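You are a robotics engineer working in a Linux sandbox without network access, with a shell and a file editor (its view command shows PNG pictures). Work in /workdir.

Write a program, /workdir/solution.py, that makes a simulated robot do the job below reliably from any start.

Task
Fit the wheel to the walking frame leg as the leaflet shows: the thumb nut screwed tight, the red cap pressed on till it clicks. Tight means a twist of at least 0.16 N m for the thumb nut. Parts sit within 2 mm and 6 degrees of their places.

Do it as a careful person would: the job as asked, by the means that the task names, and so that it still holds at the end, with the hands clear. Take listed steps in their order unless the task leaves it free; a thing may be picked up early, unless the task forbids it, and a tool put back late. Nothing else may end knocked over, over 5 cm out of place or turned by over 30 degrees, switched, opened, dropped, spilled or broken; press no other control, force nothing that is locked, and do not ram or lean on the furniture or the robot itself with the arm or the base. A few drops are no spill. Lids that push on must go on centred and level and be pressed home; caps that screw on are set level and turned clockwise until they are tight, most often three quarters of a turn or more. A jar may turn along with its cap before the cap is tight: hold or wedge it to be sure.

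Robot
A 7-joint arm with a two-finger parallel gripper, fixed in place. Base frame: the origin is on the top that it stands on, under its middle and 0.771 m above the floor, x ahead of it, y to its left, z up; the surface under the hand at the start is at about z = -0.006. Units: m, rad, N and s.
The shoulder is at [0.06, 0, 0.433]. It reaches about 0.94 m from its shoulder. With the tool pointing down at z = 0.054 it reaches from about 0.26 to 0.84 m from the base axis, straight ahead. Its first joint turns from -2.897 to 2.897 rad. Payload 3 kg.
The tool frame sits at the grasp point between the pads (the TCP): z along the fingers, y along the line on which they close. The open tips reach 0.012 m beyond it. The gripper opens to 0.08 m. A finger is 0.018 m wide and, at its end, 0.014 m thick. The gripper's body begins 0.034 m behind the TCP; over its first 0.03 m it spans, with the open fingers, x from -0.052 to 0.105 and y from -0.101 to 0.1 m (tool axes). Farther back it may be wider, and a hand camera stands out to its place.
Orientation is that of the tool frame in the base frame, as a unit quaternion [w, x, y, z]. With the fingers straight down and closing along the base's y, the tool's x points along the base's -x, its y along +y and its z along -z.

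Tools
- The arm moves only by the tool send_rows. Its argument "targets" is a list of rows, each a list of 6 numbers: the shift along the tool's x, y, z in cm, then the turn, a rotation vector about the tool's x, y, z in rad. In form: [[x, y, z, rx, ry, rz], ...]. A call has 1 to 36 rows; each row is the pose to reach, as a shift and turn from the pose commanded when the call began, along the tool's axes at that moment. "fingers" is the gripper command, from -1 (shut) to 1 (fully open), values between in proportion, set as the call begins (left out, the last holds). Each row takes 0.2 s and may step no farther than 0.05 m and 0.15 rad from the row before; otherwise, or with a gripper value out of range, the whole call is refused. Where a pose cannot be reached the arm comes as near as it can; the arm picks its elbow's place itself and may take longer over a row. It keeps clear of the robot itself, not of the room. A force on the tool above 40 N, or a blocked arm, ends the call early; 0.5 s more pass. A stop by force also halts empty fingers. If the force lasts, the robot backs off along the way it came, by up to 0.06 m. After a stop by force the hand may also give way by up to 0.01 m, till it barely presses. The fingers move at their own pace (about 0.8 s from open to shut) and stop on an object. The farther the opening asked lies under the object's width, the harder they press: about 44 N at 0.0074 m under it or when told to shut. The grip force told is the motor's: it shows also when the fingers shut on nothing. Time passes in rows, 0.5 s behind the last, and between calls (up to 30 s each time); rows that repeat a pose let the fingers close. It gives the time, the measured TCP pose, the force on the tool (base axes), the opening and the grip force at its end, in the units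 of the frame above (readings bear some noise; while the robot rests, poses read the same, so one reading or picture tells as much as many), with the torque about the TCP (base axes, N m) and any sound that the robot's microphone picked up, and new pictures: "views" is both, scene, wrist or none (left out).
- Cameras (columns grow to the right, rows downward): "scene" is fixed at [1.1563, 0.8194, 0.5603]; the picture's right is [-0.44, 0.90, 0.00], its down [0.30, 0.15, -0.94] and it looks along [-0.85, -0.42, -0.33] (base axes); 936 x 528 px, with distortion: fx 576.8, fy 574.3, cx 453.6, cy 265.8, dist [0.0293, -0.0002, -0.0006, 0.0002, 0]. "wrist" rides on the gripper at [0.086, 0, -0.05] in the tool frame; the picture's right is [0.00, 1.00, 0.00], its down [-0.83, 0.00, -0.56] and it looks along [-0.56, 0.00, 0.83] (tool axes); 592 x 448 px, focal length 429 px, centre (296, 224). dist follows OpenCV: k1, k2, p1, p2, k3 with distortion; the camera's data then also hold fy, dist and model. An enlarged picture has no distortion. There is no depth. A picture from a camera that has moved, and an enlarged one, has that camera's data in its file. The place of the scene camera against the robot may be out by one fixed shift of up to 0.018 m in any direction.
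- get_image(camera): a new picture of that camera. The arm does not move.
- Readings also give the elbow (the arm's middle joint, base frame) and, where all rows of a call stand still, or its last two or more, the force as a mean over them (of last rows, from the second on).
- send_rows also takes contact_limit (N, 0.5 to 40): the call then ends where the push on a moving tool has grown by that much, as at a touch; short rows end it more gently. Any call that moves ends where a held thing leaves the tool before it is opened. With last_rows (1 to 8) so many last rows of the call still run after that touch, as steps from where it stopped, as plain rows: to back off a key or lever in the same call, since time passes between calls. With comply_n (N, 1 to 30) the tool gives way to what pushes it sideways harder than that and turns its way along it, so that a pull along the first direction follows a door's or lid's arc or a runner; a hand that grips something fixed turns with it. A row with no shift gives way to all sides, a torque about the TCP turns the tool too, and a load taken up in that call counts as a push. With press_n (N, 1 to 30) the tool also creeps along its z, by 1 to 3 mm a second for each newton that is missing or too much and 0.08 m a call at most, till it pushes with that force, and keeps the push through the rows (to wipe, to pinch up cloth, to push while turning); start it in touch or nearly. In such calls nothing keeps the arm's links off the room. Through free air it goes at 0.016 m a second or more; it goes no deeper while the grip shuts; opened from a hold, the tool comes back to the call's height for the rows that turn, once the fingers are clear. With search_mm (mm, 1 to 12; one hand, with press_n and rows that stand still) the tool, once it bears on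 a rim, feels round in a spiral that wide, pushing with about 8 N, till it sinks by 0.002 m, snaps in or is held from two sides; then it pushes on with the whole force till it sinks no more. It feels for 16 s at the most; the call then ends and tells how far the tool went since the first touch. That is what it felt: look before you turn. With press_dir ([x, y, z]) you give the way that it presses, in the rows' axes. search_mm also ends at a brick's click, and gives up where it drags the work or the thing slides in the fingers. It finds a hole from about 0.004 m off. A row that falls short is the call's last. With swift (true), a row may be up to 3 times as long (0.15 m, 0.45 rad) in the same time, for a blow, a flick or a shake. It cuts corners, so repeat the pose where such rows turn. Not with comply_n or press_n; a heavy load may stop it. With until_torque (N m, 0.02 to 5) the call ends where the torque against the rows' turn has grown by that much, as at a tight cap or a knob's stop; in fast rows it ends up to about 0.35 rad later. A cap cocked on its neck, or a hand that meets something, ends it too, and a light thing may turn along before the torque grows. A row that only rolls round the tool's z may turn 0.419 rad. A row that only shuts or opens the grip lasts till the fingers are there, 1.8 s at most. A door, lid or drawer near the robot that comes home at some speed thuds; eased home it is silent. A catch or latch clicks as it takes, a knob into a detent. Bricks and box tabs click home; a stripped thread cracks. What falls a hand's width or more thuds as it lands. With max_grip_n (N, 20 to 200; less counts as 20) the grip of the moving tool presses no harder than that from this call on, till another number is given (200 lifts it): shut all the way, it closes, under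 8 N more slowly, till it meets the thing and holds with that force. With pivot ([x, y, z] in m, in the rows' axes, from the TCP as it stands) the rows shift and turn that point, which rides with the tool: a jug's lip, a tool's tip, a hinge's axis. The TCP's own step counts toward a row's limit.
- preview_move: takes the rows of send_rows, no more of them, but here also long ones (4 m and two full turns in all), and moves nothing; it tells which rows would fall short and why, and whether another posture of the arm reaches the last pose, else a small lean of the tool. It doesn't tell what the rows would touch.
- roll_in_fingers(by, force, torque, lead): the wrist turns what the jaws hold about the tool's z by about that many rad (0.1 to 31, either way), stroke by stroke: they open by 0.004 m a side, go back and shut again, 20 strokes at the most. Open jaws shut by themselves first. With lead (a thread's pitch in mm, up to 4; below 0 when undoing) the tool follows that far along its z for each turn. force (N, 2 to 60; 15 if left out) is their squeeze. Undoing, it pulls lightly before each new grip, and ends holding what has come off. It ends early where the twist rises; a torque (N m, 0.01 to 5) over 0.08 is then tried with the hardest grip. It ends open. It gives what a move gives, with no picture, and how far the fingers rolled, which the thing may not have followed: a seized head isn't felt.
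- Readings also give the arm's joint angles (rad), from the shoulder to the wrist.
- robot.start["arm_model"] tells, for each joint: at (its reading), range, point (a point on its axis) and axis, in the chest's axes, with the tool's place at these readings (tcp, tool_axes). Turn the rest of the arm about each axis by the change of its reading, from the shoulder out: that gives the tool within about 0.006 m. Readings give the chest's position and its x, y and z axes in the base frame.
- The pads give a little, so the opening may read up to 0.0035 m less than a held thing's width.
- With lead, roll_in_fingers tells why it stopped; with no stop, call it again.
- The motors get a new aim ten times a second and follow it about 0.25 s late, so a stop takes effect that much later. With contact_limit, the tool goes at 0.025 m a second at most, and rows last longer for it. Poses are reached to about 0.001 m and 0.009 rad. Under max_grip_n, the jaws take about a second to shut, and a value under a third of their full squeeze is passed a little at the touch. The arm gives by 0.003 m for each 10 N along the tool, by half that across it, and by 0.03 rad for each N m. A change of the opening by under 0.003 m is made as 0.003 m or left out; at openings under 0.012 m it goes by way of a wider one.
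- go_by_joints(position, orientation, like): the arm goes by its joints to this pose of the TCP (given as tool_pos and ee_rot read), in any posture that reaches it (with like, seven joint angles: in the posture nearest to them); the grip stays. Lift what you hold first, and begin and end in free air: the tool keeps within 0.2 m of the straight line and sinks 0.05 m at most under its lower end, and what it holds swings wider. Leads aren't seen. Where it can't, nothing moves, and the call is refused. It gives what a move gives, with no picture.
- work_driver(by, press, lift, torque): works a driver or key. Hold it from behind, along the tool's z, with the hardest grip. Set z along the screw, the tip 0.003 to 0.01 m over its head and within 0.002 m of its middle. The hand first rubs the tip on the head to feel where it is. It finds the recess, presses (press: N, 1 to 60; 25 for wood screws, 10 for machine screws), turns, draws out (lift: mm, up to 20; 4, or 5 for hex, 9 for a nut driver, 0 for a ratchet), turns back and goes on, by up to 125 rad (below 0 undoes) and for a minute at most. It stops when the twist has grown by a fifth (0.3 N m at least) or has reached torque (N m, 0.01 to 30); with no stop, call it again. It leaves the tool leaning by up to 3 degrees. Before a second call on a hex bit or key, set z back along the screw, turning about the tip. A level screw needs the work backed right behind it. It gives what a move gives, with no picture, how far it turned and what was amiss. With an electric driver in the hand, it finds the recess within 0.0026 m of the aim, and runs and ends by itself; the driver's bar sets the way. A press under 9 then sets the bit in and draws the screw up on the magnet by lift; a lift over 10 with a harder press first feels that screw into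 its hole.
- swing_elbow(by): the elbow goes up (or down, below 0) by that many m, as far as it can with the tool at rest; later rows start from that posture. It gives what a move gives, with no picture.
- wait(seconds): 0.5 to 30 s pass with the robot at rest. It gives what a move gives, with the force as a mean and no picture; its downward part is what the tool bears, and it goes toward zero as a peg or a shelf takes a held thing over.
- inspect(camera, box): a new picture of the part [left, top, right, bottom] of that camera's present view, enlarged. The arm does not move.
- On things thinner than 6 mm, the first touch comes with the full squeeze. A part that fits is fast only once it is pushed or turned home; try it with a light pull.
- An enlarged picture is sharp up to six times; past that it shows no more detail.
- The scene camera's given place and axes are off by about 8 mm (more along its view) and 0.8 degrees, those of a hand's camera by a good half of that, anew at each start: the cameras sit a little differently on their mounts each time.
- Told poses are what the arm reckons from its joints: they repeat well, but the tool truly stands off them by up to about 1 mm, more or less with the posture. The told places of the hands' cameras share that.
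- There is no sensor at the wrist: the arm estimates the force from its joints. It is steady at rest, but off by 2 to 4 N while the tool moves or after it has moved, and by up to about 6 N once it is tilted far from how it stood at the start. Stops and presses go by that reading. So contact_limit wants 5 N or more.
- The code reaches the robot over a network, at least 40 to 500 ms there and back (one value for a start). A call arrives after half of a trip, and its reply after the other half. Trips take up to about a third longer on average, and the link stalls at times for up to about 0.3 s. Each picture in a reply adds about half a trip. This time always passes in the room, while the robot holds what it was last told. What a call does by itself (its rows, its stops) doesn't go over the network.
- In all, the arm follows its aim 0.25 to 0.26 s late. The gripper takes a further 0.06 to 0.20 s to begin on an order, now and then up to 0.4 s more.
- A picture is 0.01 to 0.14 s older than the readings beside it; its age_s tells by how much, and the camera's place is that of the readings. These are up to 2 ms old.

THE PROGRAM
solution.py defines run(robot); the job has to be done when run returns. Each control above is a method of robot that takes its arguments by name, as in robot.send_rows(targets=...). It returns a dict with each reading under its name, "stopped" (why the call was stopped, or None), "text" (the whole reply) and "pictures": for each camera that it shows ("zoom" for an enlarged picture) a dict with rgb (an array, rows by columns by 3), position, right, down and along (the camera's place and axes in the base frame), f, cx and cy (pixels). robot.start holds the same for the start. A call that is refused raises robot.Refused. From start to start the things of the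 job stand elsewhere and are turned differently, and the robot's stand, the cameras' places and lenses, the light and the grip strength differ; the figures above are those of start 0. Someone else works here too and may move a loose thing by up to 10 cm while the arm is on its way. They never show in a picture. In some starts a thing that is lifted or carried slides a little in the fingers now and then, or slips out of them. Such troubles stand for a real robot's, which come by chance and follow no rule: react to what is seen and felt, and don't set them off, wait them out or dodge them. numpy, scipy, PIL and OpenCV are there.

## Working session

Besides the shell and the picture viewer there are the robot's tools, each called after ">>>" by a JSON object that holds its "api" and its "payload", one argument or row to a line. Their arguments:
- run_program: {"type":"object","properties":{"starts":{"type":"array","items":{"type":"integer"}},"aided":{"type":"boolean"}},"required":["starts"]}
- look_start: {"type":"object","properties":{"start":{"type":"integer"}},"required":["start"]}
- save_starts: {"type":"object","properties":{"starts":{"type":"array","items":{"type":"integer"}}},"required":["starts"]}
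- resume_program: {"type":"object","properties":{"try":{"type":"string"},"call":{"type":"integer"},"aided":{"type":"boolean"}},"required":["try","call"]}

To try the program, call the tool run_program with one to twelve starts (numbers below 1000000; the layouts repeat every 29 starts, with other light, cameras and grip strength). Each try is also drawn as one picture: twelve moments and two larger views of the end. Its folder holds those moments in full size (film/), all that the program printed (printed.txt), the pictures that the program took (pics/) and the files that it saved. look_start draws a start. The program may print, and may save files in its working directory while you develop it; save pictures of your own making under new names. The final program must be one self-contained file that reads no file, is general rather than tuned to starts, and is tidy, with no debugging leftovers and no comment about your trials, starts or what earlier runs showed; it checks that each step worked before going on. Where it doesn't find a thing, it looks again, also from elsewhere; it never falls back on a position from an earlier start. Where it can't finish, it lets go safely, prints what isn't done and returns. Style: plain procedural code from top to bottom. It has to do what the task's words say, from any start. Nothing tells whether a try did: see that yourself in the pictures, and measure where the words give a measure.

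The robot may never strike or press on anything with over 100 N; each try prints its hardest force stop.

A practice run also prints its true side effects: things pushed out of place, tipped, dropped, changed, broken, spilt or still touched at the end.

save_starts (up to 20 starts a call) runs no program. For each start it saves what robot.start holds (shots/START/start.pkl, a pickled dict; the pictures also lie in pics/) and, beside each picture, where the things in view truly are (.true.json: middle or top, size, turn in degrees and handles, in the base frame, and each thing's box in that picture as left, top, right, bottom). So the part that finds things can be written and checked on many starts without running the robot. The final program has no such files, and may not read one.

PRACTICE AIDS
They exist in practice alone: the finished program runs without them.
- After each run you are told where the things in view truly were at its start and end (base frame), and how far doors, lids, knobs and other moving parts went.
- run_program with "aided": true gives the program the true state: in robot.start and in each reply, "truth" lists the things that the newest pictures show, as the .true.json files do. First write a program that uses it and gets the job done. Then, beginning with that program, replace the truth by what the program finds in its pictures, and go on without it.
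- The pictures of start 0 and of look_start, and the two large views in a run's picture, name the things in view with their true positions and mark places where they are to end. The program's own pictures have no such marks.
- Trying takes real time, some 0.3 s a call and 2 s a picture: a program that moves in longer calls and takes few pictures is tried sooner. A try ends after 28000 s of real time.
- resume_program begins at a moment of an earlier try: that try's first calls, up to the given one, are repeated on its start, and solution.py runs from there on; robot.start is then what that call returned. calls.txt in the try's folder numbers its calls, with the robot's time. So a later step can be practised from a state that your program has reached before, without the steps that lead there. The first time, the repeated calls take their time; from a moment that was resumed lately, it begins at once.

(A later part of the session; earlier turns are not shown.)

```bash
cd /workdir && cat src/a_base.py src/shapes.py src/b_fit.py
```

```text
"""Fits the wheel to the walking frame leg.

The leaflet's order is spacer, bearing, wheel, bearing, washer, thumb nut, cap.
The scene camera finds the mat, the wrist camera does all the measuring: it is
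first calibrated on one of the parts, and from then on the outlines of the parts
and of the axle are fitted to enlarged pictures, on the mat, in the fingers and
on the axle. Lengths are in metres and in the base frame unless marked as mm.
"""
import cv2
import numpy as np
from scipy.optimize import least_squares
from scipy.spatial.transform import Rotation

MM = 0.001
UP = np.array([0.0, 0.0, 1.0])

TIP = 0.012             # the fingertips, beyond the TCP
PALM = 0.034            # the gripper's body, behind the TCP
FULL_OPENING = 0.08
GIVE = 0.0003           # of the arm, for each newton along the tool
MAT_THICKNESS = 0.004
TRAVEL_HEIGHT = 0.165   # of the TCP over the mat
RISKY = 10.0            # the cost of a pose that reaches far out beside the mat
GOOD_FIT = 0.55         # the share of an outline that has to lie on edges

ARM = {}                # the latest readings
MODEL = {}              # the arm's joints and the wrist camera's mount
KIT = {}                # the mat, the axle, the loose parts and the fitted ones


class Trouble(Exception):
    """A step did not work."""


# ---------------------------------------------------------------- geometry

def unit(v):
    return v / np.maximum(np.linalg.norm(v, axis=-1, keepdims=True), 1e-12)


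def turn(vector):
    return Rotation.from_rotvec(vector).as_matrix()


def rotvec(matrix):
    return Rotation.from_matrix(matrix).as_rotvec()


def heading(angle):
    return np.stack([np.cos(angle), np.sin(angle), np.zeros_like(angle)], -1)


def angle_between(a, b):
    return float(np.arccos(np.clip(unit(a) @ unit(b), -1, 1)))


def swing(a, b):
    """The shortest rotation that takes direction a to direction b."""
    return turn(unit(np.cross(a, b)) * angle_between(a, b))


def hand(yaw, lean=0.0):
    """Fingers down with the camera's side toward yaw; lean raises that side."""
    x = heading(yaw)
    return np.column_stack([x, np.cross(-UP, x), -UP]) @ turn([0, lean, 0])


def yaw_of(R):
    return np.arctan2(R[0, 1], -R[1, 1])


def bearing_of(p):
    """Direction and level distance of a point from the shoulder."""
    d = p - MODEL["shoulder"]
    return np.arctan2(d[1], d[0]), np.hypot(d[0], d[1])


def wrist_roll(p, R):
    """The last joint's angle for this pose, within its range."""
    middle = MODEL["range"][6].mean()
    return (bearing_of(p)[0] - yaw_of(R) - middle) % (2 * np.pi) - np.pi + middle


# -------------------------------------------------------------- kinematics

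def forward(q):
    """TCP, tool axes and Jacobian at these joint angles."""
    R, t = np.eye(3), MODEL["chest"]
    axes, points = [], []
    turns = turn(MODEL["axis"] * (q - MODEL["at"])[:, None])
    for axis, point, T in zip(MODEL["axis"], MODEL["point"], turns):
        axes.append(R @ axis)
        points.append(R @ point + t)
        t, R = t + R @ (point - T @ point), R @ T
    tcp, axes = R @ MODEL["tcp"] + t, np.array(axes)
    jacobian = np.vstack([np.cross(axes, tcp - np.array(points)).T, axes.T])
    return tcp, R @ MODEL["tool_axes"].T, jacobian


def posture(p, R):
    """Elbow-up joint angles for a pose, or None if it is not comfortably in reach."""
    q = np.array([bearing_of(p)[0], 0.5, 0.0, 2.2, 0.0, 0.44, wrist_roll(p, R)])
    freedom = np.array([1, 1, 0.5, 1, 0.4, 1, 1])
    for _ in range(40):
        tcp, axes, jacobian = forward(q)
        error = np.r_[p - tcp, rotvec(R @ axes.T)]
        if np.abs(error).max() < 5e-4:
            low, high = MODEL["range"].T
            inside = np.all((q > low + 0.05) & (q < high - 0.04))
            return q if inside and q[3] > 0.75 and abs(q[2]) < 0.8 and abs(q[4]) < 1.2 else None
        A = jacobian * freedom
        step = freedom * (A.T @ np.linalg.solve(A @ A.T + 1e-4 * np.eye(6), error))
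        q = q + step * min(1.0, 0.4 / np.abs(step).max())
    return None


# ------------------------------------------------------------------ motion

def read(reply):
    w, x, y, z = reply["ee_rot"]
    ARM.update(p=np.array(reply["tool_pos"]), R=Rotation.from_quat([x, y, z, w]).as_matrix(),
               q=np.array(reply["joint angles"]), width=reply["grip_width"],
               twist=reply["moment"][2], force=np.array(reply["contact_force"]),
               stopped=reply["stopped"], text=reply["text"])
    ARM["heard"] = ARM.get("heard", "") + reply["text"].partition("heard:")[2].partition("\n")[0]
    return reply


def turned_from(R):
    return np.linalg.norm(rotvec(ARM["R"].T @ R))


def line(p0, R0, p1, R1, step):
    """Poses along a straight line; the hand turns the way that the wrist allows."""
    yaws = [bearing_of(p)[0] + np.pi - wrist_roll(p, R) for p, R in ((p0, R0), (p1, R1))]
    leans = [rotvec(hand(yaw).T @ R) for yaw, R in zip(yaws, (R0, R1))]
    sweep = abs(yaws[1] - yaws[0]) + np.linalg.norm(leans[1] - leans[0])
    count = int(max(1, np.ceil(np.linalg.norm(p1 - p0) / step), np.ceil(sweep / 0.13)))
    return [(p0 + (p1 - p0) * k,
             hand(yaws[0] + (yaws[1] - yaws[0]) * k) @ turn(leans[0] + (leans[1] - leans[0]) * k))
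            for k in np.arange(1, count + 1) / count]


def as_rows(poses):
    return [np.r_[100 * ARM["R"].T @ (p - ARM["p"]), rotvec(ARM["R"].T @ R)].tolist()
            for p, R in poses]


def move(robot, p, R=None, step=0.03, rest=0, **options):
    """Moves in a straight line. False if the move was stopped or fell short."""
    R = ARM["R"] if R is None else R
    for _ in range(12):
        poses = line(ARM["p"], ARM["R"], p, R, step)
        last = len(poses) <= 20
        read(robot.send_rows(targets=as_rows(poses + poses[-1:] * rest if last else poses[:18]),
                             **options))
        if ARM["stopped"] or "out of reach" in ARM["text"]:
            return False
        if last:
            return True
    return False


def settle(robot, p, R, within=0.5 * MM):
    """Takes out what is left of a move's error across the vertical."""
    for _ in range(3):
        if np.linalg.norm((p - ARM["p"]) * [1, 1, 0.3]) > within or turned_from(R) > 25 * within:
            move(robot, p, R, rest=1)


def feel(robot, p, limit, R=None):
    """Moves slowly toward p. False if a push of that many newtons keeps the tool from getting there."""
    for _ in range(4):
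        before, width = ARM["p"], ARM["width"]
        if move(robot, p, R, step=0.004, contact_limit=limit):
            return True
        if np.linalg.norm(ARM["p"] - before) < MM or ARM["width"] < width - 0.004:
            break
    return np.linalg.norm(p - ARM["p"]) < 0.7 * MM


def push(robot, p, R, force):
    """Pushes straight down: to p, to that force or to a snap. Short steps take out the arm's give."""
    rest, heard, slid, strain = ARM["force"][2], ARM["heard"], 0.0, np.zeros(3)
    for _ in range(40):
        height, room = ARM["p"][2], force - (ARM["force"][2] - rest)
        if room < 1 or height - p[2] < 0.7 * MM or ARM["heard"].count("snap") > heard.count("snap"):
            break
        depth = min(slid + np.clip(room * GIVE, MM, 2.5 * MM), 0.006)
        aim = np.r_[p[:2], max(p[2], height - depth)]
        if not move(robot, aim, R, step=0.003, contact_limit=float(max(room + 2, 6))):
            return
        slid, strain = max(height - ARM["p"][2], 0), strain + aim - ARM["p"]
    move(robot, ARM["p"] - strain, step=0.004)


def set_jaws(robot, opening):
    fingers = float(np.clip(2 * opening / FULL_OPENING - 1, -1, 1))
    if abs(ARM["width"] - opening) > 1.5 * MM:
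        read(robot.send_rows(targets=[[0.0] * 6] * 2, fingers=fingers))


def lifted(p):
    """The point at travel height, and in easy reach, from which p is approached."""
    angle, distance = bearing_of(p)
    level = MODEL["shoulder"] * [1, 1, 0] + heading(angle) * np.clip(distance, 0.36, 0.76)
    return level + UP * max(p[2], KIT["mat_z"] + TRAVEL_HEIGHT)


def sweep(robot, p, R):
    """A move through free air. Long ones go by the joints, which keeps the elbow up and the wrist round."""
    q = posture(p, R)
    if q is None or np.abs(q - ARM["q"]).max() < 0.35:
        return move(robot, p, R, step=0.035)
    x, y, z, w = Rotation.from_matrix(R).as_quat()
    try:
        read(robot.go_by_joints(position=p.tolist(), orientation=[w, x, y, z], like=q.tolist()))
    except robot.Refused:
        return move(robot, p, R, step=0.035)
    return not ARM["stopped"]


def over_mat(p):
    """The nearest point to p at which the hand can turn without sweeping past the mat's sides."""
    along, across, up = on_mat(p)
    return from_mat(along, np.clip(across, -0.06, 0.06), up)


def travel(robot, p, R):
    """Goes to a pose: straight if it is near and the way is clear, else at travel height. False if it failed."""
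    if posture(p, R) is None:
        return False
    start, end = lifted(ARM["p"]), lifted(p)
    legs = [(move, start, ARM["R"]), (sweep, end, R), (move, p, R)]
    if short_cut(p, R):
        legs = legs[2:]
    elif abs(wrist_roll(p, R) - wrist_roll(ARM["p"], ARM["R"])) > 0.3:
        legs[1:2] = [(sweep, lifted(over_mat(start)), ARM["R"]), (sweep, lifted(over_mat(end)), R), (sweep, end, R)]
    for go, point, axes in legs:
        if np.linalg.norm(point - ARM["p"]) > 0.004 or turned_from(axes) > 0.03:
            if not go(robot, point, axes) and (ARM["stopped"] or np.linalg.norm(point - ARM["p"]) > 0.03):
                return False
    return np.linalg.norm(p - ARM["p"]) < 0.008 and turned_from(R) < 0.06


def wake(robot):
    read(robot.start)
    MODEL.update({key: np.array(value, float) for key, value in robot.start["arm_model"].items()})
    MODEL["chest"] = np.array(robot.start["chest position"])
    MODEL["shoulder"] = MODEL["chest"] + MODEL["point"][1]
    wrist = robot.start["pictures"]["wrist"]
    told = np.column_stack([wrist["right"], wrist["down"], wrist["along"]])
    MODEL.update(mount_R=ARM["R"].T @ told, mount_p=ARM["R"].T @ (wrist["position"] - ARM["p"]),
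                 lens={key: wrist[key] for key in ("f", "cx", "cy")}, frame=wrist["rgb"].shape[1::-1],
                 fix=np.zeros(6))


# ----------------------------------------------------------------- cameras

def project(view, points):
    """Pixels and depths of points."""
    local = (points - view["p"]) @ view["R"]
    depth = np.maximum(local[..., 2], 1e-4)
    return local[..., :2] / depth[..., None] * view["f"] + [view["cx"], view["cy"]], depth


def ray(view, pixel):
    return unit(view["R"] @ [pixel[0] - view["cx"], pixel[1] - view["cy"], view["f"]])


def on_level(view, pixel, z):
    direction = ray(view, pixel)
    return view["p"] + direction * (z - view["p"][2]) / min(direction[2], -1e-3)


def corrected(p, R, fix):
    """A told place of the wrist camera, put right by the calibration."""
    return {"p": p + R @ fix[:3], "R": R @ turn(fix[3:])}


def wrist_view(p, R):
    """The wrist camera as it would stand with the tool in this pose."""
    return {**MODEL["lens"], **corrected(p + R @ MODEL["mount_p"], R @ MODEL["mount_R"], MODEL["fix"])}


def seeing(point, R, distance):
    """Where the TCP has to be for the wrist camera to look straight at a point from that distance."""
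    view = wrist_view(np.zeros(3), R)
    return point - view["p"] - distance * view["R"][:, 2]


def as_view(picture):
    told = np.column_stack([picture["right"], picture["down"], picture["along"]])
    told = picture["position"], Rotation.from_matrix(told).as_matrix()
    return {"rgb": picture["rgb"], "f": picture["f"], "cx": picture["cx"] - 0.5, "cy": picture["cy"] - 0.5,
            "told": told, "tool": (ARM["p"], ARM["R"], ARM["width"]), **corrected(*told, MODEL["fix"])}


def wide_picture(robot):
    return as_view(robot.get_image(camera="wrist")["pictures"]["wrist"])


def close_picture(robot, point, reach):
    """An enlarged wrist picture of all that lies within reach of a point."""
    width, height = MODEL["frame"]
    pixel, depth = project(wrist_view(ARM["p"], ARM["R"]), point)
    half = np.clip(reach * MODEL["lens"]["f"] / depth, height / 12, height / 2) * np.array([width / height, 1])
    pixel = np.clip(pixel, half, [width, height] - half)
    box = np.clip(np.r_[pixel - half, pixel + half].round(), 0, [width, height] * 2)
    return as_view(robot.inspect(camera="wrist", box=box.astype(int).tolist())["pictures"]["zoom"])



# The kit's proportions, in mm about the middle of each part and about the tip of the axle.
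# Tips is how far down the fingertips take it. Rims are (radius, height), walls (radius, low, high)
# and solids (inner, outer, low, high).
SHAPES = {
    "spacer": {"radius": 9.62, "height": 11.46, "tips": -4.4,
               "rims": [(9.26, 5.73), (5.97, 5.73), (9.6, 5.25), (9.6, -5.4)],
               "walls": [(9.55, -4.5, 4.5)], "solids": [(6.2, 9.2, -5.2, 5.1)]},
    "bearing": {"radius": 12.39, "height": 7.72, "tips": -3.0,
                "rims": [(11.87, 3.8), (10.47, 3.9), (7.45, 3.9), (5.74, 3.85), (12.41, 3.3), (12.38, -3.4)],
                "walls": [(12.39, -2.5, 2.5)], "solids": [(6.1, 12.2, -3.2, 3.1)]},
    "wheel": {"radius": 59.7, "height": 34.35, "tips": 8.5,
              "rims": [(19.05, 17.2), (13.7, 17.4), (47.85, 12.1), (43.75, 12.0), (59.65, 7.0), (59.6, -6.7)],
              "walls": [], "solids": [(14.3, 18.7, -16.8, 16.8), (44.0, 54.0, -11.7, 11.7), (0, 59.0, -6.4, 6.7)]},
    "washer": {"radius": 11.44, "height": 3.99, "tips": -3.2,
               "rims": [(11.15, 2.0), (5.52, 2.0), (11.43, 1.5), (11.42, -1.55)],
               "walls": [], "solids": [(5.9, 11.2, -1.4, 1.35)]},
    "nut": {"radius": 16.25, "height": 15.4, "tips": -4.0, "lobes": 0.04,
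            "rims": [(15.62, 7.5), (5.28, 7.85), (15.62, -7.3)],
            "walls": [], "solids": [(5.6, 14.8, -7.1, 7.3)]},
    "cap": {"radius": 9.62, "height": 14.46, "tips": -4.0,
            "rims": [(9.6, 4.3), (9.6, -6.95)],
            "walls": [(9.6, -6.0, 3.5)], "solids": [(0, 9.4, -6.8, 4.0)]},
    "axle": {"radius": 4.68, "height": 108.0,
             "rims": [(3.82, 0.0), (3.85, -1.42)],
             "walls": [(4.68, -16.0, -2.5)], "solids": [(0, 3.7, -1.3, -0.05)]},
}

# The leg and the blocks of its jig: from and to along the leg, half width, and top (mm from the axle's tip).
LEG = [(-283, -19, 13, -81), (-19, 19, 19.5, -79), (19, 35, 19.5, -84),
       (-249, -224, 27.5, -84), (-145, -120, 27.5, -84), (-62, -37, 27.5, -84)]

# How each kind shows from above: a mix of log red, green and blue, the radius (mm) at which that
# is strong, radii at which it is weak, the height (mm), and the least contrast worth a closer look.
DARK = (0, -1, 0)
MARKS = {
    "washer": ((0, 1, -1), 8.5, (1, 16), 11, 0.05),
    "nut": ((-1, 0, 1), 11, (21,), 13, 0.2),
    "cap": ((1, -1, 0), 5, (15,), 11, 0.2),
    "bearing": ((1, -1, 0), 9, (2, 16), 6, 0.02),
    "spacer": (DARK, 7.5, (15,), 8, 0.2),
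    "wheel": (DARK, 54, (33, 70), 27, 0.04),
    "axle": (DARK, 16, (30,), 28, 0.1),
}
LEAST_TINT = {"washer": 0.35, "nut": 0.25, "cap": 0.42, "bearing": 0.05}

# The leaflet's order. Each part has the height of its middle when seated, against the axle's tip,
# and how far over that seat the fingers have to let it go at the latest (both in mm).
STEPS = [("spacer", -73.4, 3.0), ("bearing", -63.7, 3.0), ("wheel", -49.7, -1.5), ("bearing", -33.6, 7.0),
         ("washer", -27.9, 2.5), ("nut", -17.7, 5.0), ("cap", -2.1, -3.0)]


# ---------------------------------------------------------- outline fitting

def body(kind, p, R=None):
    """A part, or the axle, standing at p with its own z along its bore."""
    return {"kind": kind, "p": np.array(p, float), "R": np.eye(3) if R is None else R}


def size(kind, measure):
    return SHAPES[kind][measure] * KIT["scale"] * MM


def finger_boxes(opening):
    """Middles and half sizes of the two fingers in the tool's axes."""
    return [(np.array([0, side * (opening / 2 + y), z]), np.array(half)) for side in (-1, 1)
            for y, z, half in ((0.007, 0.003, (0.009, 0.007, 0.009)), (0.013, -0.02, (0.01, 0.013, 0.014)))]


def behind_fingers(view, points):
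    p, R, opening = view["tool"]
    eye, points = (view["p"] - p) @ R, (points - p) @ R
    hidden = np.zeros(points.shape[:-1], bool)
    for middle, half in finger_boxes(opening):
        cuts = np.sort([(middle + side * (half + 0.7 * MM) - eye) / (points - eye + 1e-9) for side in (-1, 1)], 0)
        hidden |= cuts[0].max(-1) < np.minimum(cuts[1].min(-1), 1)
    return hidden


def behind_axle(view, points):
    tip, sight = KIT["axle"]["p"], view["p"] - points
    nearest = ((tip - points) * sight)[:, :2].sum(1) / (sight[:, :2] ** 2).sum(1)
    share = np.clip(nearest, 0, np.maximum((tip[2] - points[:, 2]) / sight[:, 2], 0))
    passing = np.linalg.norm((points + share[:, None] * sight - tip)[:, :2], axis=1)
    return (share > 0) & (passing < size("axle", "radius"))


def outline(view, thing):
    """The edge points of a body that this view shows, in mm of its drawing, and their normals."""
    shape, factor = SHAPES[thing["kind"]], KIT["scale"] * MM
    eye = (view["p"] - thing["p"]) @ thing["R"] / factor
    lines = []
    for radius, height in shape["rims"]:
        angle = np.linspace(0, 2 * np.pi, int(np.clip(6 * radius, 60, 120)), endpoint=False) + [[0], [0.01]]
        wave = 1 + shape.get("lobes", 0) * np.cos(9 * angle)
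        lines.append(heading(angle) * radius * wave[..., None] + UP * height)
    for radius, low, high in shape["walls"]:
        if np.hypot(*eye[:2]) > 1.5 * radius:
            for side in (-1, 1):
                angle = np.arctan2(eye[1], eye[0]) + side * np.arccos(radius / np.hypot(*eye[:2]))
                heights = np.arange(low, high, 0.7) + [[0], [0.1]]
                lines.append(heading(angle) * radius + UP * heights[..., None])
    pairs = np.concatenate(lines, 1)
    points, sight = pairs[0], eye - pairs[0]
    world = thing["p"] + factor * pairs @ thing["R"].T
    pixels, _ = project(view, world)
    seen = np.all((pixels[0] > 3) & (pixels[0] < np.array(view["rgb"].shape[1::-1]) - 4), 1)
    seen &= ~behind_fingers(view, world[0])
    if KIT["calibrated"] and thing["kind"] != "axle":
        seen &= ~behind_axle(view, world[0])
    for inner, outer, low, high in shape["solids"]:
        ends = np.sort(np.clip((np.array([[low], [high]]) - points[:, 2]) / (sight[:, 2] + 1e-9), 0, 1), 0)
        nearest = np.clip(-(points * sight)[:, :2].sum(1) / (sight[:, :2] ** 2).sum(1), *ends)
        radii = np.linalg.norm(points[:, :2] + np.vstack([ends, nearest])[..., None] * sight[:, :2], axis=-1)
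        seen &= (ends[0] == ends[1]) | (radii.min(0) > outer) | (radii.max(0) < inner)
    tangents = unit(pixels[1] - pixels[0])[seen]
    return points[seen], pixels[0][seen], tangents[:, ::-1] * [1, -1]


def sample(image, pixels):
    return cv2.remap(image, pixels.astype(np.float32), None, cv2.INTER_LINEAR, borderMode=cv2.BORDER_REPLICATE)


def shades(rgb, blur):
    return np.log(cv2.GaussianBlur(rgb.astype(np.float32), (0, 0), blur) + 25)


def edge_field(shade, clear):
    """Edge directions as doubled angles; edges steeper than clear all count the same."""
    gx, gy = (cv2.Sobel(shade, cv2.CV_32F, dx, 1 - dx, scale=1 / 8) for dx in (1, 0))
    field = np.dstack([(gx * gx - gy * gy).sum(2), 2 * (gx * gy).sum(2)])
    return field / (np.linalg.norm(field, axis=2, keepdims=True) + np.float32(clear ** 2))


def doubled(normals):
    return np.stack([normals[..., 0] ** 2 - normals[..., 1] ** 2, 2 * normals[..., 0] * normals[..., 1]], -1)


def pixels_per_mm(view, point):
    return view["f"] * MM / project(view, point)[1]


def match(view, thing, reach):
    """For each point of the outline, the best edge within reach (mm) across it."""
    if "shade" not in view:
        view["shade"] = shades(view["rgb"], 1.3)
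    points, pixels, normals = outline(view, thing)
    if len(points) < 12:
        return None
    zoom = pixels_per_mm(view, thing["p"])
    span = max(reach * zoom, 3.0)
    offsets = np.arange(-int(span) - 2, int(span) + 3)
    along = np.array([-2.5, 0, 2.5])[:, None, None, None] * (normals[:, ::-1] * [1, -1])[:, None]
    strip = np.mean([sample(view["shade"], pixels[:, None] + offsets[:, None] * normals[:, None] + shift)
                     for shift in along], 0)
    steep = np.linalg.norm(strip[:, 2:] - strip[:, :-2], axis=2) / 2
    before, here, after = steep[:, :-2], steep[:, 1:-1], steep[:, 2:]
    clear = here / (here + 0.02) * (here >= before) * (here >= after) * (here > 0.006)
    best = np.arange(len(points)), np.argmax(clear * np.exp(-(offsets[2:-2] / span) ** 2), 1)
    fraction = (after - before)[best] / np.maximum(2 * (2 * here - before - after)[best], 1e-9)
    shift = offsets[2:-2][best[1]] + np.clip(fraction, -0.5, 0.5)
    return {"points": points, "normals": normals, "edges": pixels + shift[:, None] * normals,
            "weight": clear[best] / zoom / np.sqrt(len(points)),
            "support": np.mean(clear[best] * (np.abs(shift) < max(1.2, 0.012 * reach * zoom, 0.17 * zoom)))}


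def solve(view, matched, thing, prior, softness):
    """The pose that brings the outline onto the matched edges. It is drawn toward the prior,
    by its spreads in place (m) and in tilt (rad)."""
    expected, place, tilt = prior
    spin = 10.0 if "lobes" in SHAPES[thing["kind"]] else 1e-3
    limit = max(softness * pixels_per_mm(view, thing["p"]), 0.7)

    def shifted(x):
        return body(thing["kind"], thing["p"] + x[:3] * MM, thing["R"] @ turn(x[3:] / 10))

    def residuals(x):
        moved = shifted(x)
        pixels, _ = project(view, moved["p"] + KIT["scale"] * MM * matched["points"] @ moved["R"].T)
        miss = ((pixels - matched["edges"]) * matched["normals"]).sum(1)
        return np.r_[(moved["p"] - expected["p"]) / place, (moved["R"] - expected["R"])[:, 2] / tilt, x[5] / spin,
                     50 * matched["weight"] * limit * np.sign(miss) * np.sqrt(np.log1p((miss / limit) ** 2))]

    return shifted(least_squares(residuals, np.zeros(6), x_scale="jac", ftol=1e-3, max_nfev=12).x)


def refine(view, thing, prior):
    """Fits a body to the edges near its outline; its support is the share of it that lies on edges."""
    for reach in (1.2, 0.8, 0.5, 0.3):
        matched = match(view, thing, reach)
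        if matched:
            thing = solve(view, matched, thing, prior, reach / 3)
    matched = match(view, thing, 0.3)
    return {**thing, "support": matched["support"] if matched else 0.0}


def peaks(scores, apart, count):
    """The highest local maxima, as (score, (column, row))."""
    rows, columns = np.nonzero(scores == cv2.dilate(scores, np.ones((2 * apart + 1,) * 2)))
    order = np.argsort(-scores[rows, columns])[:count]
    return [(scores[rows[k], columns[k]], np.array([columns[k], rows[k]])) for k in order]


def rough_fits(view, guesses, window):
    """Slides each guess across the picture, by up to window (m), to where its outline fits best."""
    first = guesses[0]
    zoom = pixels_per_mm(view, first["p"])
    shrink = min(1.0, max(30 / SHAPES[first["kind"]]["radius"], 0.9) / zoom)
    small = cv2.resize(view["rgb"], None, fx=shrink, fy=shrink, interpolation=cv2.INTER_AREA)
    slack = int(window / MM * zoom * shrink) + 1
    field = np.pad(edge_field(shades(small, 0.8), 0.025), ((slack, slack + 1), (slack, slack + 1), (0, 0)))
    fits = []
    for guess in guesses:
        _, pixels, normals = outline(view, guess)
        if len(pixels) < 12:
            continue
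        cells = ((pixels + 0.5) * shrink).astype(int)
        (left, top), (right, bottom) = cells.min(0), cells.max(0) + 1
        pattern = np.zeros((bottom - top, right - left, 2), np.float32)
        np.add.at(pattern, (cells[:, 1] - top, cells[:, 0] - left), doubled(normals))
        scores = cv2.matchTemplate(field[top:bottom + 2 * slack, left:right + 2 * slack], pattern, cv2.TM_CCORR)
        for score, place in peaks(scores, 3, 2):
            shift = (place - slack) / shrink / pixels_per_mm(view, guess["p"]) * MM
            fits.append((score / (len(pixels) + 20), {**guess, "p": guess["p"] + view["R"][:, :2] @ shift}))
    return [thing for _, thing in sorted(fits, key=lambda fit: -fit[0])]


def variants(view, thing, depths, turns):
    """The body at other distances (as shares) along the line of sight, and otherwise turned."""
    spins = np.arange(3) * 2 * np.pi / 27 if "lobes" in SHAPES[thing["kind"]] else [0]
    return [body(thing["kind"], thing["p"] + depth * (thing["p"] - view["p"]),
                 turn(vector) @ thing["R"] @ turn(UP * spin))
            for depth in depths for vector in turns for spin in spins]


def alike(a, b, distance, angle):
    return np.linalg.norm(a["p"] - b["p"]) < distance and angle_between(a["R"][:, 2], b["R"][:, 2]) < angle


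def best_fit(view, guesses, window, prior):
    """The best supported fit that starts from one of the guesses. Its sighting is what the picture tells
    whatever the calibration: the camera's told place, and the body's place before it at a scale of one."""
    expected, place, _ = prior
    tried, best = [], {**guesses[0], "support": 0.0}
    for thing in rough_fits(view, guesses, window):
        sight = thing["p"] - view["p"]
        pull = sight / place
        thing["p"] = thing["p"] + sight * (pull @ ((expected["p"] - thing["p"]) / place)) / (pull @ pull + 0.015 ** -2)
        if not any(alike(thing, other, 1.5 * MM, 0.1) for other in tried):
            tried.append(thing)
            best = max(best, refine(view, thing, prior), key=lambda fit: fit["support"])
        if len(tried) >= (4 if best["support"] > 0.7 else 14):
            break
    return {**best, "sighting": (view["told"], (best["p"] - view["p"]) @ view["R"] / KIT["scale"])}
```

```bash
cd /workdir && cat src/c_spot.py src/d_plan.py
```

```text
# ----------------------------------------------------------------- spotting

def laid_out(view, points):
    """The picture's log colours at points of a level, and which of these it shows."""
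    pixels, depth = project(view, points)
    seen = np.all((pixels > 0) & (pixels < np.array(view["rgb"].shape[1::-1]) - 1), -1) & (depth > 0.01)
    return np.log(sample(view["rgb"], pixels).astype(np.float32) + 12), seen


def level_grid(middle, reach, cell, z):
    steps = np.arange(-reach, reach, cell)
    x, y = np.meshgrid(middle[0] + steps, middle[1] + steps)
    return np.dstack([x, y, np.full_like(x, z)])


def find_mat(views, middle, reach, z):
    """The mat is the largest green patch. Notes its middle, its axes and its half sizes."""
    cell = reach / 250
    points = level_grid(middle, reach, cell, z)
    green = np.zeros(points.shape[:2], np.uint8)
    for view in views:
        colours, seen = laid_out(view, points)
        seen &= (np.hypot(points[..., 0], points[..., 1]) < 1.0) & (colours.max(2) > np.log(50))
        tint = cv2.GaussianBlur(colours[..., 1] - np.maximum(colours[..., 0], colours[..., 2] - 0.15), (0, 0), 1)
        ranked = np.sort(tint[seen])
        if len(ranked) * cell ** 2 > 0.06:
            plain, strong = ranked[len(ranked) // 3], ranked[-int(0.02 / cell ** 2)]
            green |= seen & (tint > max((plain + strong) / 2, plain + 0.08))
    green = cv2.morphologyEx(green, cv2.MORPH_OPEN, np.ones((3, 3)))
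    green = cv2.morphologyEx(green, cv2.MORPH_CLOSE, np.ones((7, 7)))
    count, labels, stats, _ = cv2.connectedComponentsWithStats(green)
    if count < 2 or stats[1:, cv2.CC_STAT_AREA].max() * cell ** 2 < 0.02:
        return False
    patch = points[labels == 1 + np.argmax(stats[1:, cv2.CC_STAT_AREA])][:, :2]
    (x, y), (length, width), degrees = cv2.minAreaRect(patch.astype(np.float32))
    along = heading(np.radians(degrees + 90 * (length < width)))
    along *= np.sign(along @ ([x, y, 0] - MODEL["shoulder"]))
    KIT.update(mat_middle=np.array([x, y, 0]), mat_axes=np.column_stack([along, np.cross(UP, along), UP]),
               mat_half=np.array([max(length, width), min(length, width)]) / 2)
    return True


def on_mat(points):
    """Points in the mat's axes: along it and away from the robot, across it, and up."""
    return (points - KIT["mat_middle"] - UP * KIT["mat_z"]) @ KIT["mat_axes"]


def from_mat(along, across, up=0.0):
    return KIT["mat_middle"] + KIT["mat_axes"] @ [along, across, KIT["mat_z"] + up]


def spots(view, kind):
    """Places where the picture shows a round patch of this kind's tint and size, best first."""
    mix, ring, plain_rings, height, least = MARKS[kind]
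    z = KIT["mat_z"] + height * MM
    cell = max(1.0, ring / 12)
    points = level_grid(on_level(view, (view["cx"], view["cy"]), z), 0.34, cell * MM, z)
    colours, seen = laid_out(view, points)
    tint = cv2.GaussianBlur(colours @ np.float32(mix), (0, 0), 0.8)

    def around(radius):
        return np.array([np.roll(tint, np.round(radius / cell * step[:2]).astype(int), (0, 1))
                         for step in heading(np.arange(12) * np.pi / 6)])

    contrast = around(ring) - np.max([around(radius) for radius in plain_rings], 0)
    scores = np.partition(contrast, 3, 0)[3] * cv2.erode(seen.astype(np.uint8), np.ones((21, 21)))
    found = [(score, points[row, column]) for score, (column, row) in peaks(scores, 10, 8) if score > least]
    return [(score, point) for score, point in found if not behind_fingers(view, point[None])[0]]


# ----------------------------------------------------------------- planning

def box(low, high):
    low, high = np.array(low) * MM, np.array(high) * MM
    return (low + high) / 2, (high - low) / 2


# The hand without its fingers, in the tool's axes: palm, body, wrist, side block, bracket, camera.
HAND_BOXES = [box((-22, -102, -70), (22, 102, -34)), box((-32, -102, -110), (32, 102, -70)),
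              box((-50, -50, -220), (50, 50, -110)), box((-52, -17, -85), (-20, 17, -45)),
              box((20, -20, -100), (85, 20, -78)), box((75, -21, -90), (100, 21, -60)),
              box((88, -21, -90), (112, 21, -48))]
CORNERS = np.array([(x, y, z) for x in (-1, 1) for y in (-1, 1) for z in (-1, 1)])


def rim_points(thing):
    rings = [heading(np.linspace(0, 2 * np.pi, int(8 + 0.7 * radius), endpoint=False)) * radius + UP * height
             for radius, height in SHAPES[thing["kind"]]["rims"]]
    return thing["p"] + KIT["scale"] * MM * np.vstack(rings) @ thing["R"].T


def lattice(xs, ys, zs):
    return np.stack(np.meshgrid(xs, ys, zs), -1).reshape(-1, 3)


def obstacles(things):
    """Points on the leg in its jig, on the axle, on the robot's own stand and on these things."""
    leg = np.vstack([lattice(np.linspace(near, far, 2 + (far - near) // 10), np.linspace(-half, half, 2 + int(half / 6)), [top])
                     for near, far, half, top in LEG] + [lattice([-4, 4], [-4, 4], np.arange(-70, 1, 10.0))])
    plate = np.vstack([lattice([0.143], np.linspace(-0.13, 0.213, 25), [0.06, 0.08, 0.099]),
                       lattice(np.linspace(-0.1, 0.143, 18), [-0.13, 0.213], [0.06, 0.08, 0.099])])
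    column = MODEL["shoulder"] * [1, 1, 0] + np.vstack([0.1 * heading(np.linspace(-2, 2, 16)) + UP * z
                                                        for z in np.arange(0.12, 0.4, 0.03)])
    leg = KIT["axle"]["p"] + KIT["scale"] * MM * leg @ KIT["leg_axes"].T
    return np.vstack([leg, plate, column] + [rim_points(thing) for thing in things])


def floor_under(points):
    inside = np.all(np.abs(on_mat(points)[:, :2]) < KIT["mat_half"] - MM, 1)
    return KIT["mat_z"] - MAT_THICKNESS * ~inside


def crowding(path, R, opening, points):
    """How near a hand on this path comes to things, as a cost; infinite if it would touch one.
    What stands well beside the mat is not known, so reaching out there costs too."""
    local = (points[np.linalg.norm(points - path[0], axis=1) < 0.33] - path[:, None]) @ R
    gaps = [(np.abs(local - middle) - half).max(-1).min(initial=1) for middle, half in finger_boxes(opening) + HAND_BOXES]
    corners = on_mat(path[0] + np.vstack([middle + CORNERS * half for middle, half in HAND_BOXES]) @ R.T)
    fingers, rest = min(gaps[:4]), min(*gaps[4:], corners[:, 2].min() - 0.004)
    if fingers < 1.5 * MM or rest < 4 * MM:
        return np.inf
    beside = np.abs(corners[:, 1]).max() - KIT["mat_half"][1] - 0.06
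    return max(0, 1 - fingers / 0.006) + max(0, 1 - rest / 0.014) + max(0, beside / 0.03) + RISKY * (beside > 0.03)


def screened(point, eye, points):
    """Whether one of the points stands in the line of sight."""
    along = (points - point) @ unit(eye - point)
    aside = np.linalg.norm(np.cross(points - point, unit(eye - point)), axis=1)
    return np.any((along > 0.015) & (along < np.linalg.norm(eye - point)) & (aside < 0.009))


def short_cut(p, R):
    """Whether a pose is so near, and the way there so open, that the hand need not rise first."""
    near = np.linalg.norm(p - ARM["p"]) < 0.2 and abs(wrist_roll(p, R) - wrist_roll(ARM["p"], ARM["R"])) < 0.6
    if not (near and KIT["calibrated"]) or min(p[2], ARM["p"][2]) < KIT["mat_z"] + 0.04:
        return False
    path, points = np.linspace(p, ARM["p"], 12), obstacles(KIT["loose"] + KIT["fitted"])
    wide = KIT["held"] is not None and KIT["held"]["kind"] == "wheel"
    return not wide and all(crowding(path, axes, ARM["width"], points + UP * 0.008) < 0.5 for axes in (R, ARM["R"]))


def way_out(p, direction, length):
    """The path that draws back from p, and goes on from there to travel height."""
    ready = p + direction * length
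    return np.vstack([np.linspace(p, ready, 4), np.linspace(ready, lifted(ready), 6)[1:]])


def cheapest(options, opening, points, avoid=()):
    """The best of these (cost, path, R) that is clear and in reach, or None. Those to avoid cost more."""
    middle, present = MODEL["range"][6].mean(), wrist_roll(ARM["p"], ARM["R"])
    priced = []
    for cost, path, R in options:
        roll = wrist_roll(path[0], R)
        cost += 0.06 * abs(roll - present) + 0.03 * (roll - middle) ** 2
        priced.append((cost + 2 * sum(np.trace(R.T @ other) > 2.8 for other in avoid), path, R))
    best = None
    for cost, path, R in sorted(priced, key=lambda option: option[0]):
        if best and cost > best["cost"]:
            break
        cost += crowding(path, R, opening, points)
        if cost < (best["cost"] if best else np.inf) and all(posture(path[k], R) is not None for k in (-1, 3, 0)):
            best = {"cost": cost, "p": path[0], "ready": path[3], "R": R, "opening": opening}
    return best


def open_for(kind, spare=0.009):
    return (0.039 * KIT["scale"] if kind == "wheel" else 2 * size(kind, "radius")) + spare


def plan_grasp(part, others, avoid=()):
    """A way to take a part by its sides, as deep and as square as its surroundings allow.
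    In a tight spot the jaws open less and may take it off their middle."""
    kind, axis = part["kind"], part["R"][:, 2]
    lowest = floor_under(rim_points(part)).min() + size(kind, "height") / 2
    middle, points, best = part["p"] + UP * max(0, lowest - part["p"][2]), obstacles(others), None
    for spare, shifts in ((0.009, [0]), (0.006, [-0.003, 0.003])):
        opening, options = open_for(kind, spare), []
        ends = lattice([-0.009, 0.009], np.outer([-1, 1], opening / 2 + np.array([-spare / 2, 0.014])).ravel(), [TIP])
        for yaw, lean, shift in lattice(np.arange(24) * np.pi / 12, np.arange(-6, 7) * 0.15, shifts):
            R = swing(UP, axis) @ hand(yaw + np.arctan2(axis[1], axis[0]), lean)
            inset = np.clip(0.014 * lean + shift, -0.005, 0.005)
            shallow = 0.009 * abs(np.sin(lean)) - inset * np.sin(lean)
            p = middle + axis * (size(kind, "tips") + shallow) - R @ [-inset, 0, TIP]
            tips = p + ends @ R.T
            rise = max(0, (floor_under(tips) + 0.5 * MM - tips[:, 2]).max())
            hold = size(kind, "height") / 2 - size(kind, "tips") - shallow - rise
            if hold > 2.2 * MM:
                path = way_out(p + axis * rise, -R[:, 2], 0.045)
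                cost = abs(lean) + max(0, 6.5 - hold / MM) * 0.6 + 100 * rise + 150 * abs(shift)
                options.append((cost + 1.5 * screened(middle, wrist_view(path[3], R)["p"], points), path, R))
        plan = cheapest(options, opening, points, avoid)
        if plan and (best is None or plan["cost"] < best["cost"]):
            best = plan
        if best and best["cost"] < 1.5:
            break
    return best


def upright(R, middle):
    """The pose, near to R, in which the held part stands upright with its middle there."""
    R = swing(R @ KIT["held"]["R"][:, 2], UP) @ R
    return middle - R @ KIT["held"]["p"], R


def plan_upright(middles, points, avoid=()):
    """A way to lower the held part, upright, to one of these places; the nearer the better."""
    level = swing(KIT["held"]["R"][:, 2], -UP)
    poses = [upright(hand(yaw) @ level, middle) for middle in middles
             for yaw in yaw_of(ARM["R"]) + np.arange(24) * np.pi / 12]
    options = [(3 * np.linalg.norm(p - ARM["p"]) + 0.2 * turned_from(R), way_out(p, UP, 0.04), R) for p, R in poses]
    return cheapest(options, open_for(KIT["held"]["kind"]), points, avoid)


def around_axle():
    """The obstacles, but for the axle and what sits close round it."""
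    points = obstacles(KIT["loose"] + KIT["fitted"])
    return points[np.linalg.norm((points - KIT["axle"]["p"])[:, :2], axis=1) > 0.03]


def plan_touch(point, lean, opening):
    """A way to bring the fingertips' lowest edge straight down along the axle, to a point."""
    turned = [hand(yaw, lean) for yaw in yaw_of(ARM["R"]) + np.arange(24) * np.pi / 12]
    rise = KIT["axle"]["p"][2] + 0.02 - point[2]
    plan = cheapest([(0, way_out(point - R @ lowest_edge(lean), UP, rise), R) for R in turned], opening, around_axle())
    if plan is None:
        raise Trouble("the hand finds no room at the axle")
    return plan


def lowest_edge(lean):
    return np.array([-0.009 * np.sign(lean), 0, TIP])


def on_axle(height):
    """The point of the axle at a height in mm of the drawing."""
    return KIT["axle"]["p"] + UP * height * KIT["scale"] * MM


def free_places(radius):
    """Open places on the mat, well away from the axle and from the other parts; those near the hand first."""
    half_length, half_width = KIT["mat_half"] - radius - 0.008
    points = obstacles(KIT["loose"])
    places = [from_mat(along, across) for along in np.linspace(-half_length, half_length, 30)
              for across in np.linspace(-half_width, half_width, 10)]
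    places = [p for p in places if 0.3 < bearing_of(p)[1] < 0.76
              and np.linalg.norm((p - KIT["axle"]["p"])[:2]) > 0.14
              and np.linalg.norm((points - p)[:, :2], axis=1).min() > radius + 0.02]
    return sorted(places, key=lambda p: np.linalg.norm(p - ARM["p"]))
```

```bash
cd /workdir && cat src/e_look.py
```

```text
# ------------------------------------------------------------------ looking

TILTS = [np.zeros(3)] + [heading(k * np.pi / 4) * tilt for tilt in (0.17, 0.33) for k in range(8)]


def right_colour(view, part):
    mix, ring = MARKS[part["kind"]][:2]
    face = heading(np.arange(24) * np.pi / 12) * ring * MM + UP * size(part["kind"], "height") / 2
    colour = np.median(laid_out(view, part["p"] + face[None] @ part["R"].T)[0][0], 0)
    return np.ptp(colour) < 0.4 if mix == DARK else colour @ mix > LEAST_TINT[part["kind"]]


def fit_lying(view, kind, p, window):
    """Fits a part that lies on the counter near p."""
    guess = body(kind, p)
    depths = np.arange(-1, 2) * 0.02 if KIT["calibrated"] else np.arange(-3, 4) * 0.03
    prior = guess, np.array([window, window, 0.005 if KIT["calibrated"] else 0.03]), 0.25
    part = best_fit(view, variants(view, guess, depths, TILTS), window, prior)
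    return part if part["support"] > GOOD_FIT and right_colour(view, part) else None


def missing(kind):
    return KIT["to_fit"].count(kind) - [part["kind"] for part in KIT["loose"]].count(kind)


def taken(point):
    """Whether a known part is at this place already."""
    return any(np.linalg.norm((part["p"] - point)[:2]) < size(part["kind"], "radius") + 0.006
               for part in KIT["loose"] + KIT["fitted"][:2])


def go_and_see(robot, point, distance, yaw):
    """Holds the wrist camera over a point, as steeply as the arm's reach allows."""
    for extra in (0, 0.6, -0.6):
        for lean in (0.6, 0.45, 0.75, 0.3, 0.15, 0.0):
            R = hand(yaw + extra, lean)
            p = seeing(over_mat(point), R, distance)
            if posture(p, R) is not None and posture(lifted(p), R) is not None:
                if travel(robot, p, R):
                    return True
                break
    return False


def scan(robot, keen):
    """Takes a picture, and a closer one of each spot in it that may be a part not yet found."""
    view = wide_picture(robot)
    for kind in [kind for kind in MARKS if missing(kind) > 0]:
        spotted = [point for score, point in spots(view, kind) if keen or score > 2 * MARKS[kind][-1]]
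        for point in [point for point in spotted if not taken(point)][:4 if keen else 2]:
            if missing(kind) > 0 and not taken(point):
                close = close_picture(robot, point, size(kind, "radius") + 0.016)
                part = fit_lying(close, kind, point - UP * size(kind, "height") * 0.3, 0.008)
                if part and not taken(part["p"]):
                    KIT["loose"].append({**part, "R": np.eye(3)})
    return view


def toward_robot():
    return np.arctan2(-KIT["mat_axes"][1, 0], -KIT["mat_axes"][0, 0])


def search(robot, places=()):
    """Looks for the missing parts: at these places first, then along the mat and beside it."""
    stops = [(place, 0.3, turned) for place in places for turned in (0, -1.6, 1.6)]
    stops += [(from_mat(along, across), distance, turned)
              for across, distance, turned in ((0, 0.36, 0), (-0.06, 0.33, 0.5), (0.06, 0.42, -0.5))
              for along in (-0.18, 0.02, 0.24)]
    for point, distance, turned in stops:
        wanted = any(missing(kind) > 0 for kind in KIT["to_fit"])
        if wanted and go_and_see(robot, point, distance, toward_robot() + turned):
            set_jaws(robot, FULL_OPENING)
            scan(robot, True)


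def survey(robot):
    """Finds the mat with the scene camera, then the parts with the wrist camera. Returns its pictures."""
    scene = robot.start["pictures"]["scene"]
    move(robot, ARM["p"] + UP * max(0.34 - ARM["p"][2], 0.01))
    for angle in (0.8, -1.6, 0.8, 0.0):
        if find_mat([as_view(scene)], np.zeros(3), 1.0, 0.0):
            break
        move(robot, turn(UP * angle) @ ARM["p"], turn(UP * angle) @ ARM["R"])
        scene = robot.get_image(camera="scene")["pictures"]["scene"]
    else:
        raise Trouble("the mat was not found")
    views = [scan(robot, False) for along in (0.0, -0.2, 0.24)
             if go_and_see(robot, from_mat(along, 0), 0.39, toward_robot())]
    find_mat(views, KIT["mat_middle"], 0.5, KIT["mat_z"])
    search(robot)
    return views


def fit_axle(view, guess, window, height_spread):
    depths = np.arange(-5, 6) * 0.03 if height_spread > 0.003 else [0]
    prior = guess, np.array([window, window, height_spread]), 0.01
    return best_fit(view, variants(view, guess, depths, TILTS[:1]), window, prior)


def greenness(views, point, direction):
    """How much a strip from this point on looks like bare mat, rather than like the leg."""
    strips = [laid_out(view, point + np.arange(0.04, 0.2, 0.002)[None, :, None] * direction) for view in views]
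    greens = np.concatenate([colours[seen] @ [-1, 1, 0] for colours, seen in strips])
    return np.median(greens) if len(greens) else 0.0


def find_axle(robot, views):
    """The axle stands on the leg's black end block. Returns fits of its tip from three sides."""
    blocks = sorted([(score, point) for view in views for score, point in spots(view, "axle")
                     if np.all(np.abs(on_mat(point)[:2]) < KIT["mat_half"] - 0.02) and not taken(point)],
                    key=lambda block: 4 * np.linalg.norm(on_mat(block[1])[:2]) - block[0])
    for _, point in blocks[:5]:
        axle, fits = body("axle", point + UP * 0.08), []
        for turned in (0.9, 0.0, -0.9, -1.8, 1.8):
            R = hand(toward_robot() + turned)
            if len(fits) < 3 and travel(robot, seeing(axle["p"], R, 0.15), R):
                view = close_picture(robot, axle["p"], 0.03)
                fit = fit_axle(view, axle, 0.018, 0.02)
                if fit["support"] > GOOD_FIT:
                    axle = body("axle", fit["p"])
                    fits.append(fit)
                elif not fits and turned == 0.0:
                    break
        if len(fits) == 3:
            both_ways = [KIT["mat_axes"], KIT["mat_axes"] @ turn(UP * np.pi)]
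            KIT.update(axle=axle, leg_axes=min(both_ways, key=lambda axes: greenness(views, point, -axes[:, 0])))
            return fits
    raise Trouble("the axle was not found")


def placed(fit, fix, scale):
    """Where a fitted body is by this calibration, and the line of sight to it."""
    told, local = fit["sighting"]
    view = corrected(*told, fix)
    return view["p"] + scale * view["R"] @ local, view["R"] @ local


def calibrate(groups):
    """Finds the camera's mount and the kit's scale at which the fits of each group, all of one body, agree.
    Returns the places of these bodies, or None if they stay far apart."""
    def residuals(x):
        terms = [x[:6] / 0.006, (x[6:7] - 1) / 0.04]
        for group, place in zip(groups, x[7:].reshape(-1, 3)):
            for p, sight in [placed(fit, x[:6], x[6]) for fit in group]:
                terms += [np.cross(p - place, unit(sight)) / (0.4 * MM), [(p - place) @ sight / (sight @ sight) / 0.007]]
        return np.concatenate(terms)

    start = np.r_[np.zeros(6), 1, np.ravel([group[0]["p"] for group in groups])]
    result = least_squares(residuals, start, loss="soft_l1", f_scale=2, x_scale="jac")
    if np.sqrt(np.mean(result.fun ** 2)) > 1.5:
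        return None
    MODEL["fix"], KIT["scale"] = result.x[:6], result.x[6]
    return result.x[7:].reshape(-1, 3)


def see_all_round(robot, part):
    """Fits of one part from six poses of the hand."""
    toward = bearing_of(part["p"])[0] + np.pi
    points, fits = obstacles(KIT["loose"]), []
    for turned, lean, offset in ((1.5, 0.0, (0, 0, 90)), (1.5, 0.3, (40, 80, 160)), (0.0, 0.45, (-10, 0, 90)),
                                 (0.0, -0.15, (30, -70, 150)), (-1.5, 0.0, (0, 0, 90)), (-1.5, 0.3, (40, -30, 110))):
        options = []
        for more_turn, more_lean, back in lattice([-0.4, 0, 0.4], [-0.3, -0.15, 0, 0.15], [0, 20, 40]):
            R = hand(toward + turned + more_turn, lean + more_lean)
            p = part["p"] - R @ (np.array(offset) + UP * back) * MM
            options.append((abs(more_turn) + 2 * abs(more_lean) + back / 40, way_out(p, UP, 0.01), R))
        plan = cheapest(options, FULL_OPENING, np.vstack([points, points + UP * 0.015]))
        if plan and plan["cost"] < RISKY and travel(robot, plan["p"], plan["R"]):
            read(robot.wait(seconds=0.5))
            view = close_picture(robot, part["p"], size(part["kind"], "radius") + 0.018)
            fit = fit_lying(view, part["kind"], part["p"], 0.018)
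            if fit:
                fits.append(fit)
                part = fit
    return fits


def measure_kit(robot):
    """Finds everything, calibrates the wrist camera, and puts all the places right by it."""
    views = survey(robot)
    tips = find_axle(robot, views)
    KIT["mat_z"] = KIT["axle"]["p"][2] - size("axle", "height")
    small = [part for part in KIT["loose"] if part["kind"] != "wheel"]
    for part in sorted(small, key=lambda part: (part["kind"] != "washer", abs(on_mat(part["p"])[1]))):
        fits = see_all_round(robot, part)
        places = calibrate([tips, fits + [part]]) if len(fits) >= 5 else None
        if places is not None:
            break
    else:
        raise Trouble("the wrist camera could not be calibrated")
    KIT.update(calibrated=True, axle=body("axle", places[0]), mat_z=places[0][2] - size("axle", "height"))
    for part in KIT["loose"]:
        part["p"] = placed(part, MODEL["fix"], KIT["scale"])[0]
    for view in views:
        view.update(corrected(*view["told"], MODEL["fix"]))
    find_mat(views, KIT["mat_middle"], 0.5, KIT["mat_z"])


def look_at_axle(robot, R):
    """Measures anew where the axle's tip is, since the leg has some play in its jig."""
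    for distance, turned in ((0.14, 0.0), (0.15, 0.5), (0.13, -0.5), (0.14, 1.2)):
        axes = turn(UP * turned) @ R
        if travel(robot, seeing(KIT["axle"]["p"], axes, distance), axes):
            view = close_picture(robot, KIT["axle"]["p"] - UP * 0.005, 0.016 + 0.01 * abs(turned))
            guess = body("cap", KIT["axle"]["p"]) if KIT["capped"] else KIT["axle"]
            fit = fit_axle(view, guess, 0.006 + 0.01 * abs(turned), 0.003 if KIT["capped"] else 0.2 * MM)
            if fit["support"] > 0.45:
                KIT["axle"]["p"][:2] = fit["p"][:2]
                return True
        elif KIT["held"] and not holding():
            return False
    raise Trouble("the axle's tip was not seen")


def height_on_axle(robot, kind, seat):
    """How far over its seat a part is seen on the axle, or None if it isn't there."""
    for turned in (0.0, 1.0, -2.0):
        look_at_axle(robot, hand(yaw_of(ARM["R"]) + turned))
        middle = on_axle(seat / 2)
        view = close_picture(robot, middle, size(kind, "radius") + 0.006 - seat * 0.3 * MM)
        guesses = [guess for height in np.arange(seat - 2, 10, 2.0)
                   for guess in variants(view, body(kind, on_axle(height)), [0], TILTS[:1])]
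        fit = best_fit(view, guesses, 1.5 * MM, (body(kind, middle), np.array([0.5 * MM, 0.5 * MM, 0.1]), 0.03))
        if fit["support"] > 0.38 and np.linalg.norm((fit["p"] - middle)[:2]) < 0.004:
            return fit["p"][2] - on_axle(seat)[2]
    return None


def holding():
    return KIT["held"] is not None and ARM["width"] > 0.75 * (open_for(KIT["held"]["kind"]) - 0.01)


def look_in_hand(robot):
    """Measures how the part sits in the fingers. False if it isn't seen there."""
    kind, p, R = KIT["held"]["kind"], ARM["p"], ARM["R"]
    guess = body(kind, p + R @ KIT["held"]["p"], R @ KIT["held"]["R"])
    view = close_picture(robot, guess["p"], size(kind, "radius") + 0.006)
    for spread in (1, 3):
        turns = [R[:, 1] * angle for angle in np.arange(-2 * spread, 2 * spread + 1) * 0.13]
        guesses = variants(view, guess, np.arange(-spread, spread + 1) * 0.025, turns)
        fit = best_fit(view, guesses, 0.004 * spread, (guess, 0.004 * spread, 0.3 * spread))
        if fit["support"] > GOOD_FIT:
            break
    if fit["support"] < 0.45:
        return False
    KIT["held"] = body(kind, (fit["p"] - p) @ R, R.T @ fit["R"])
    return True
```

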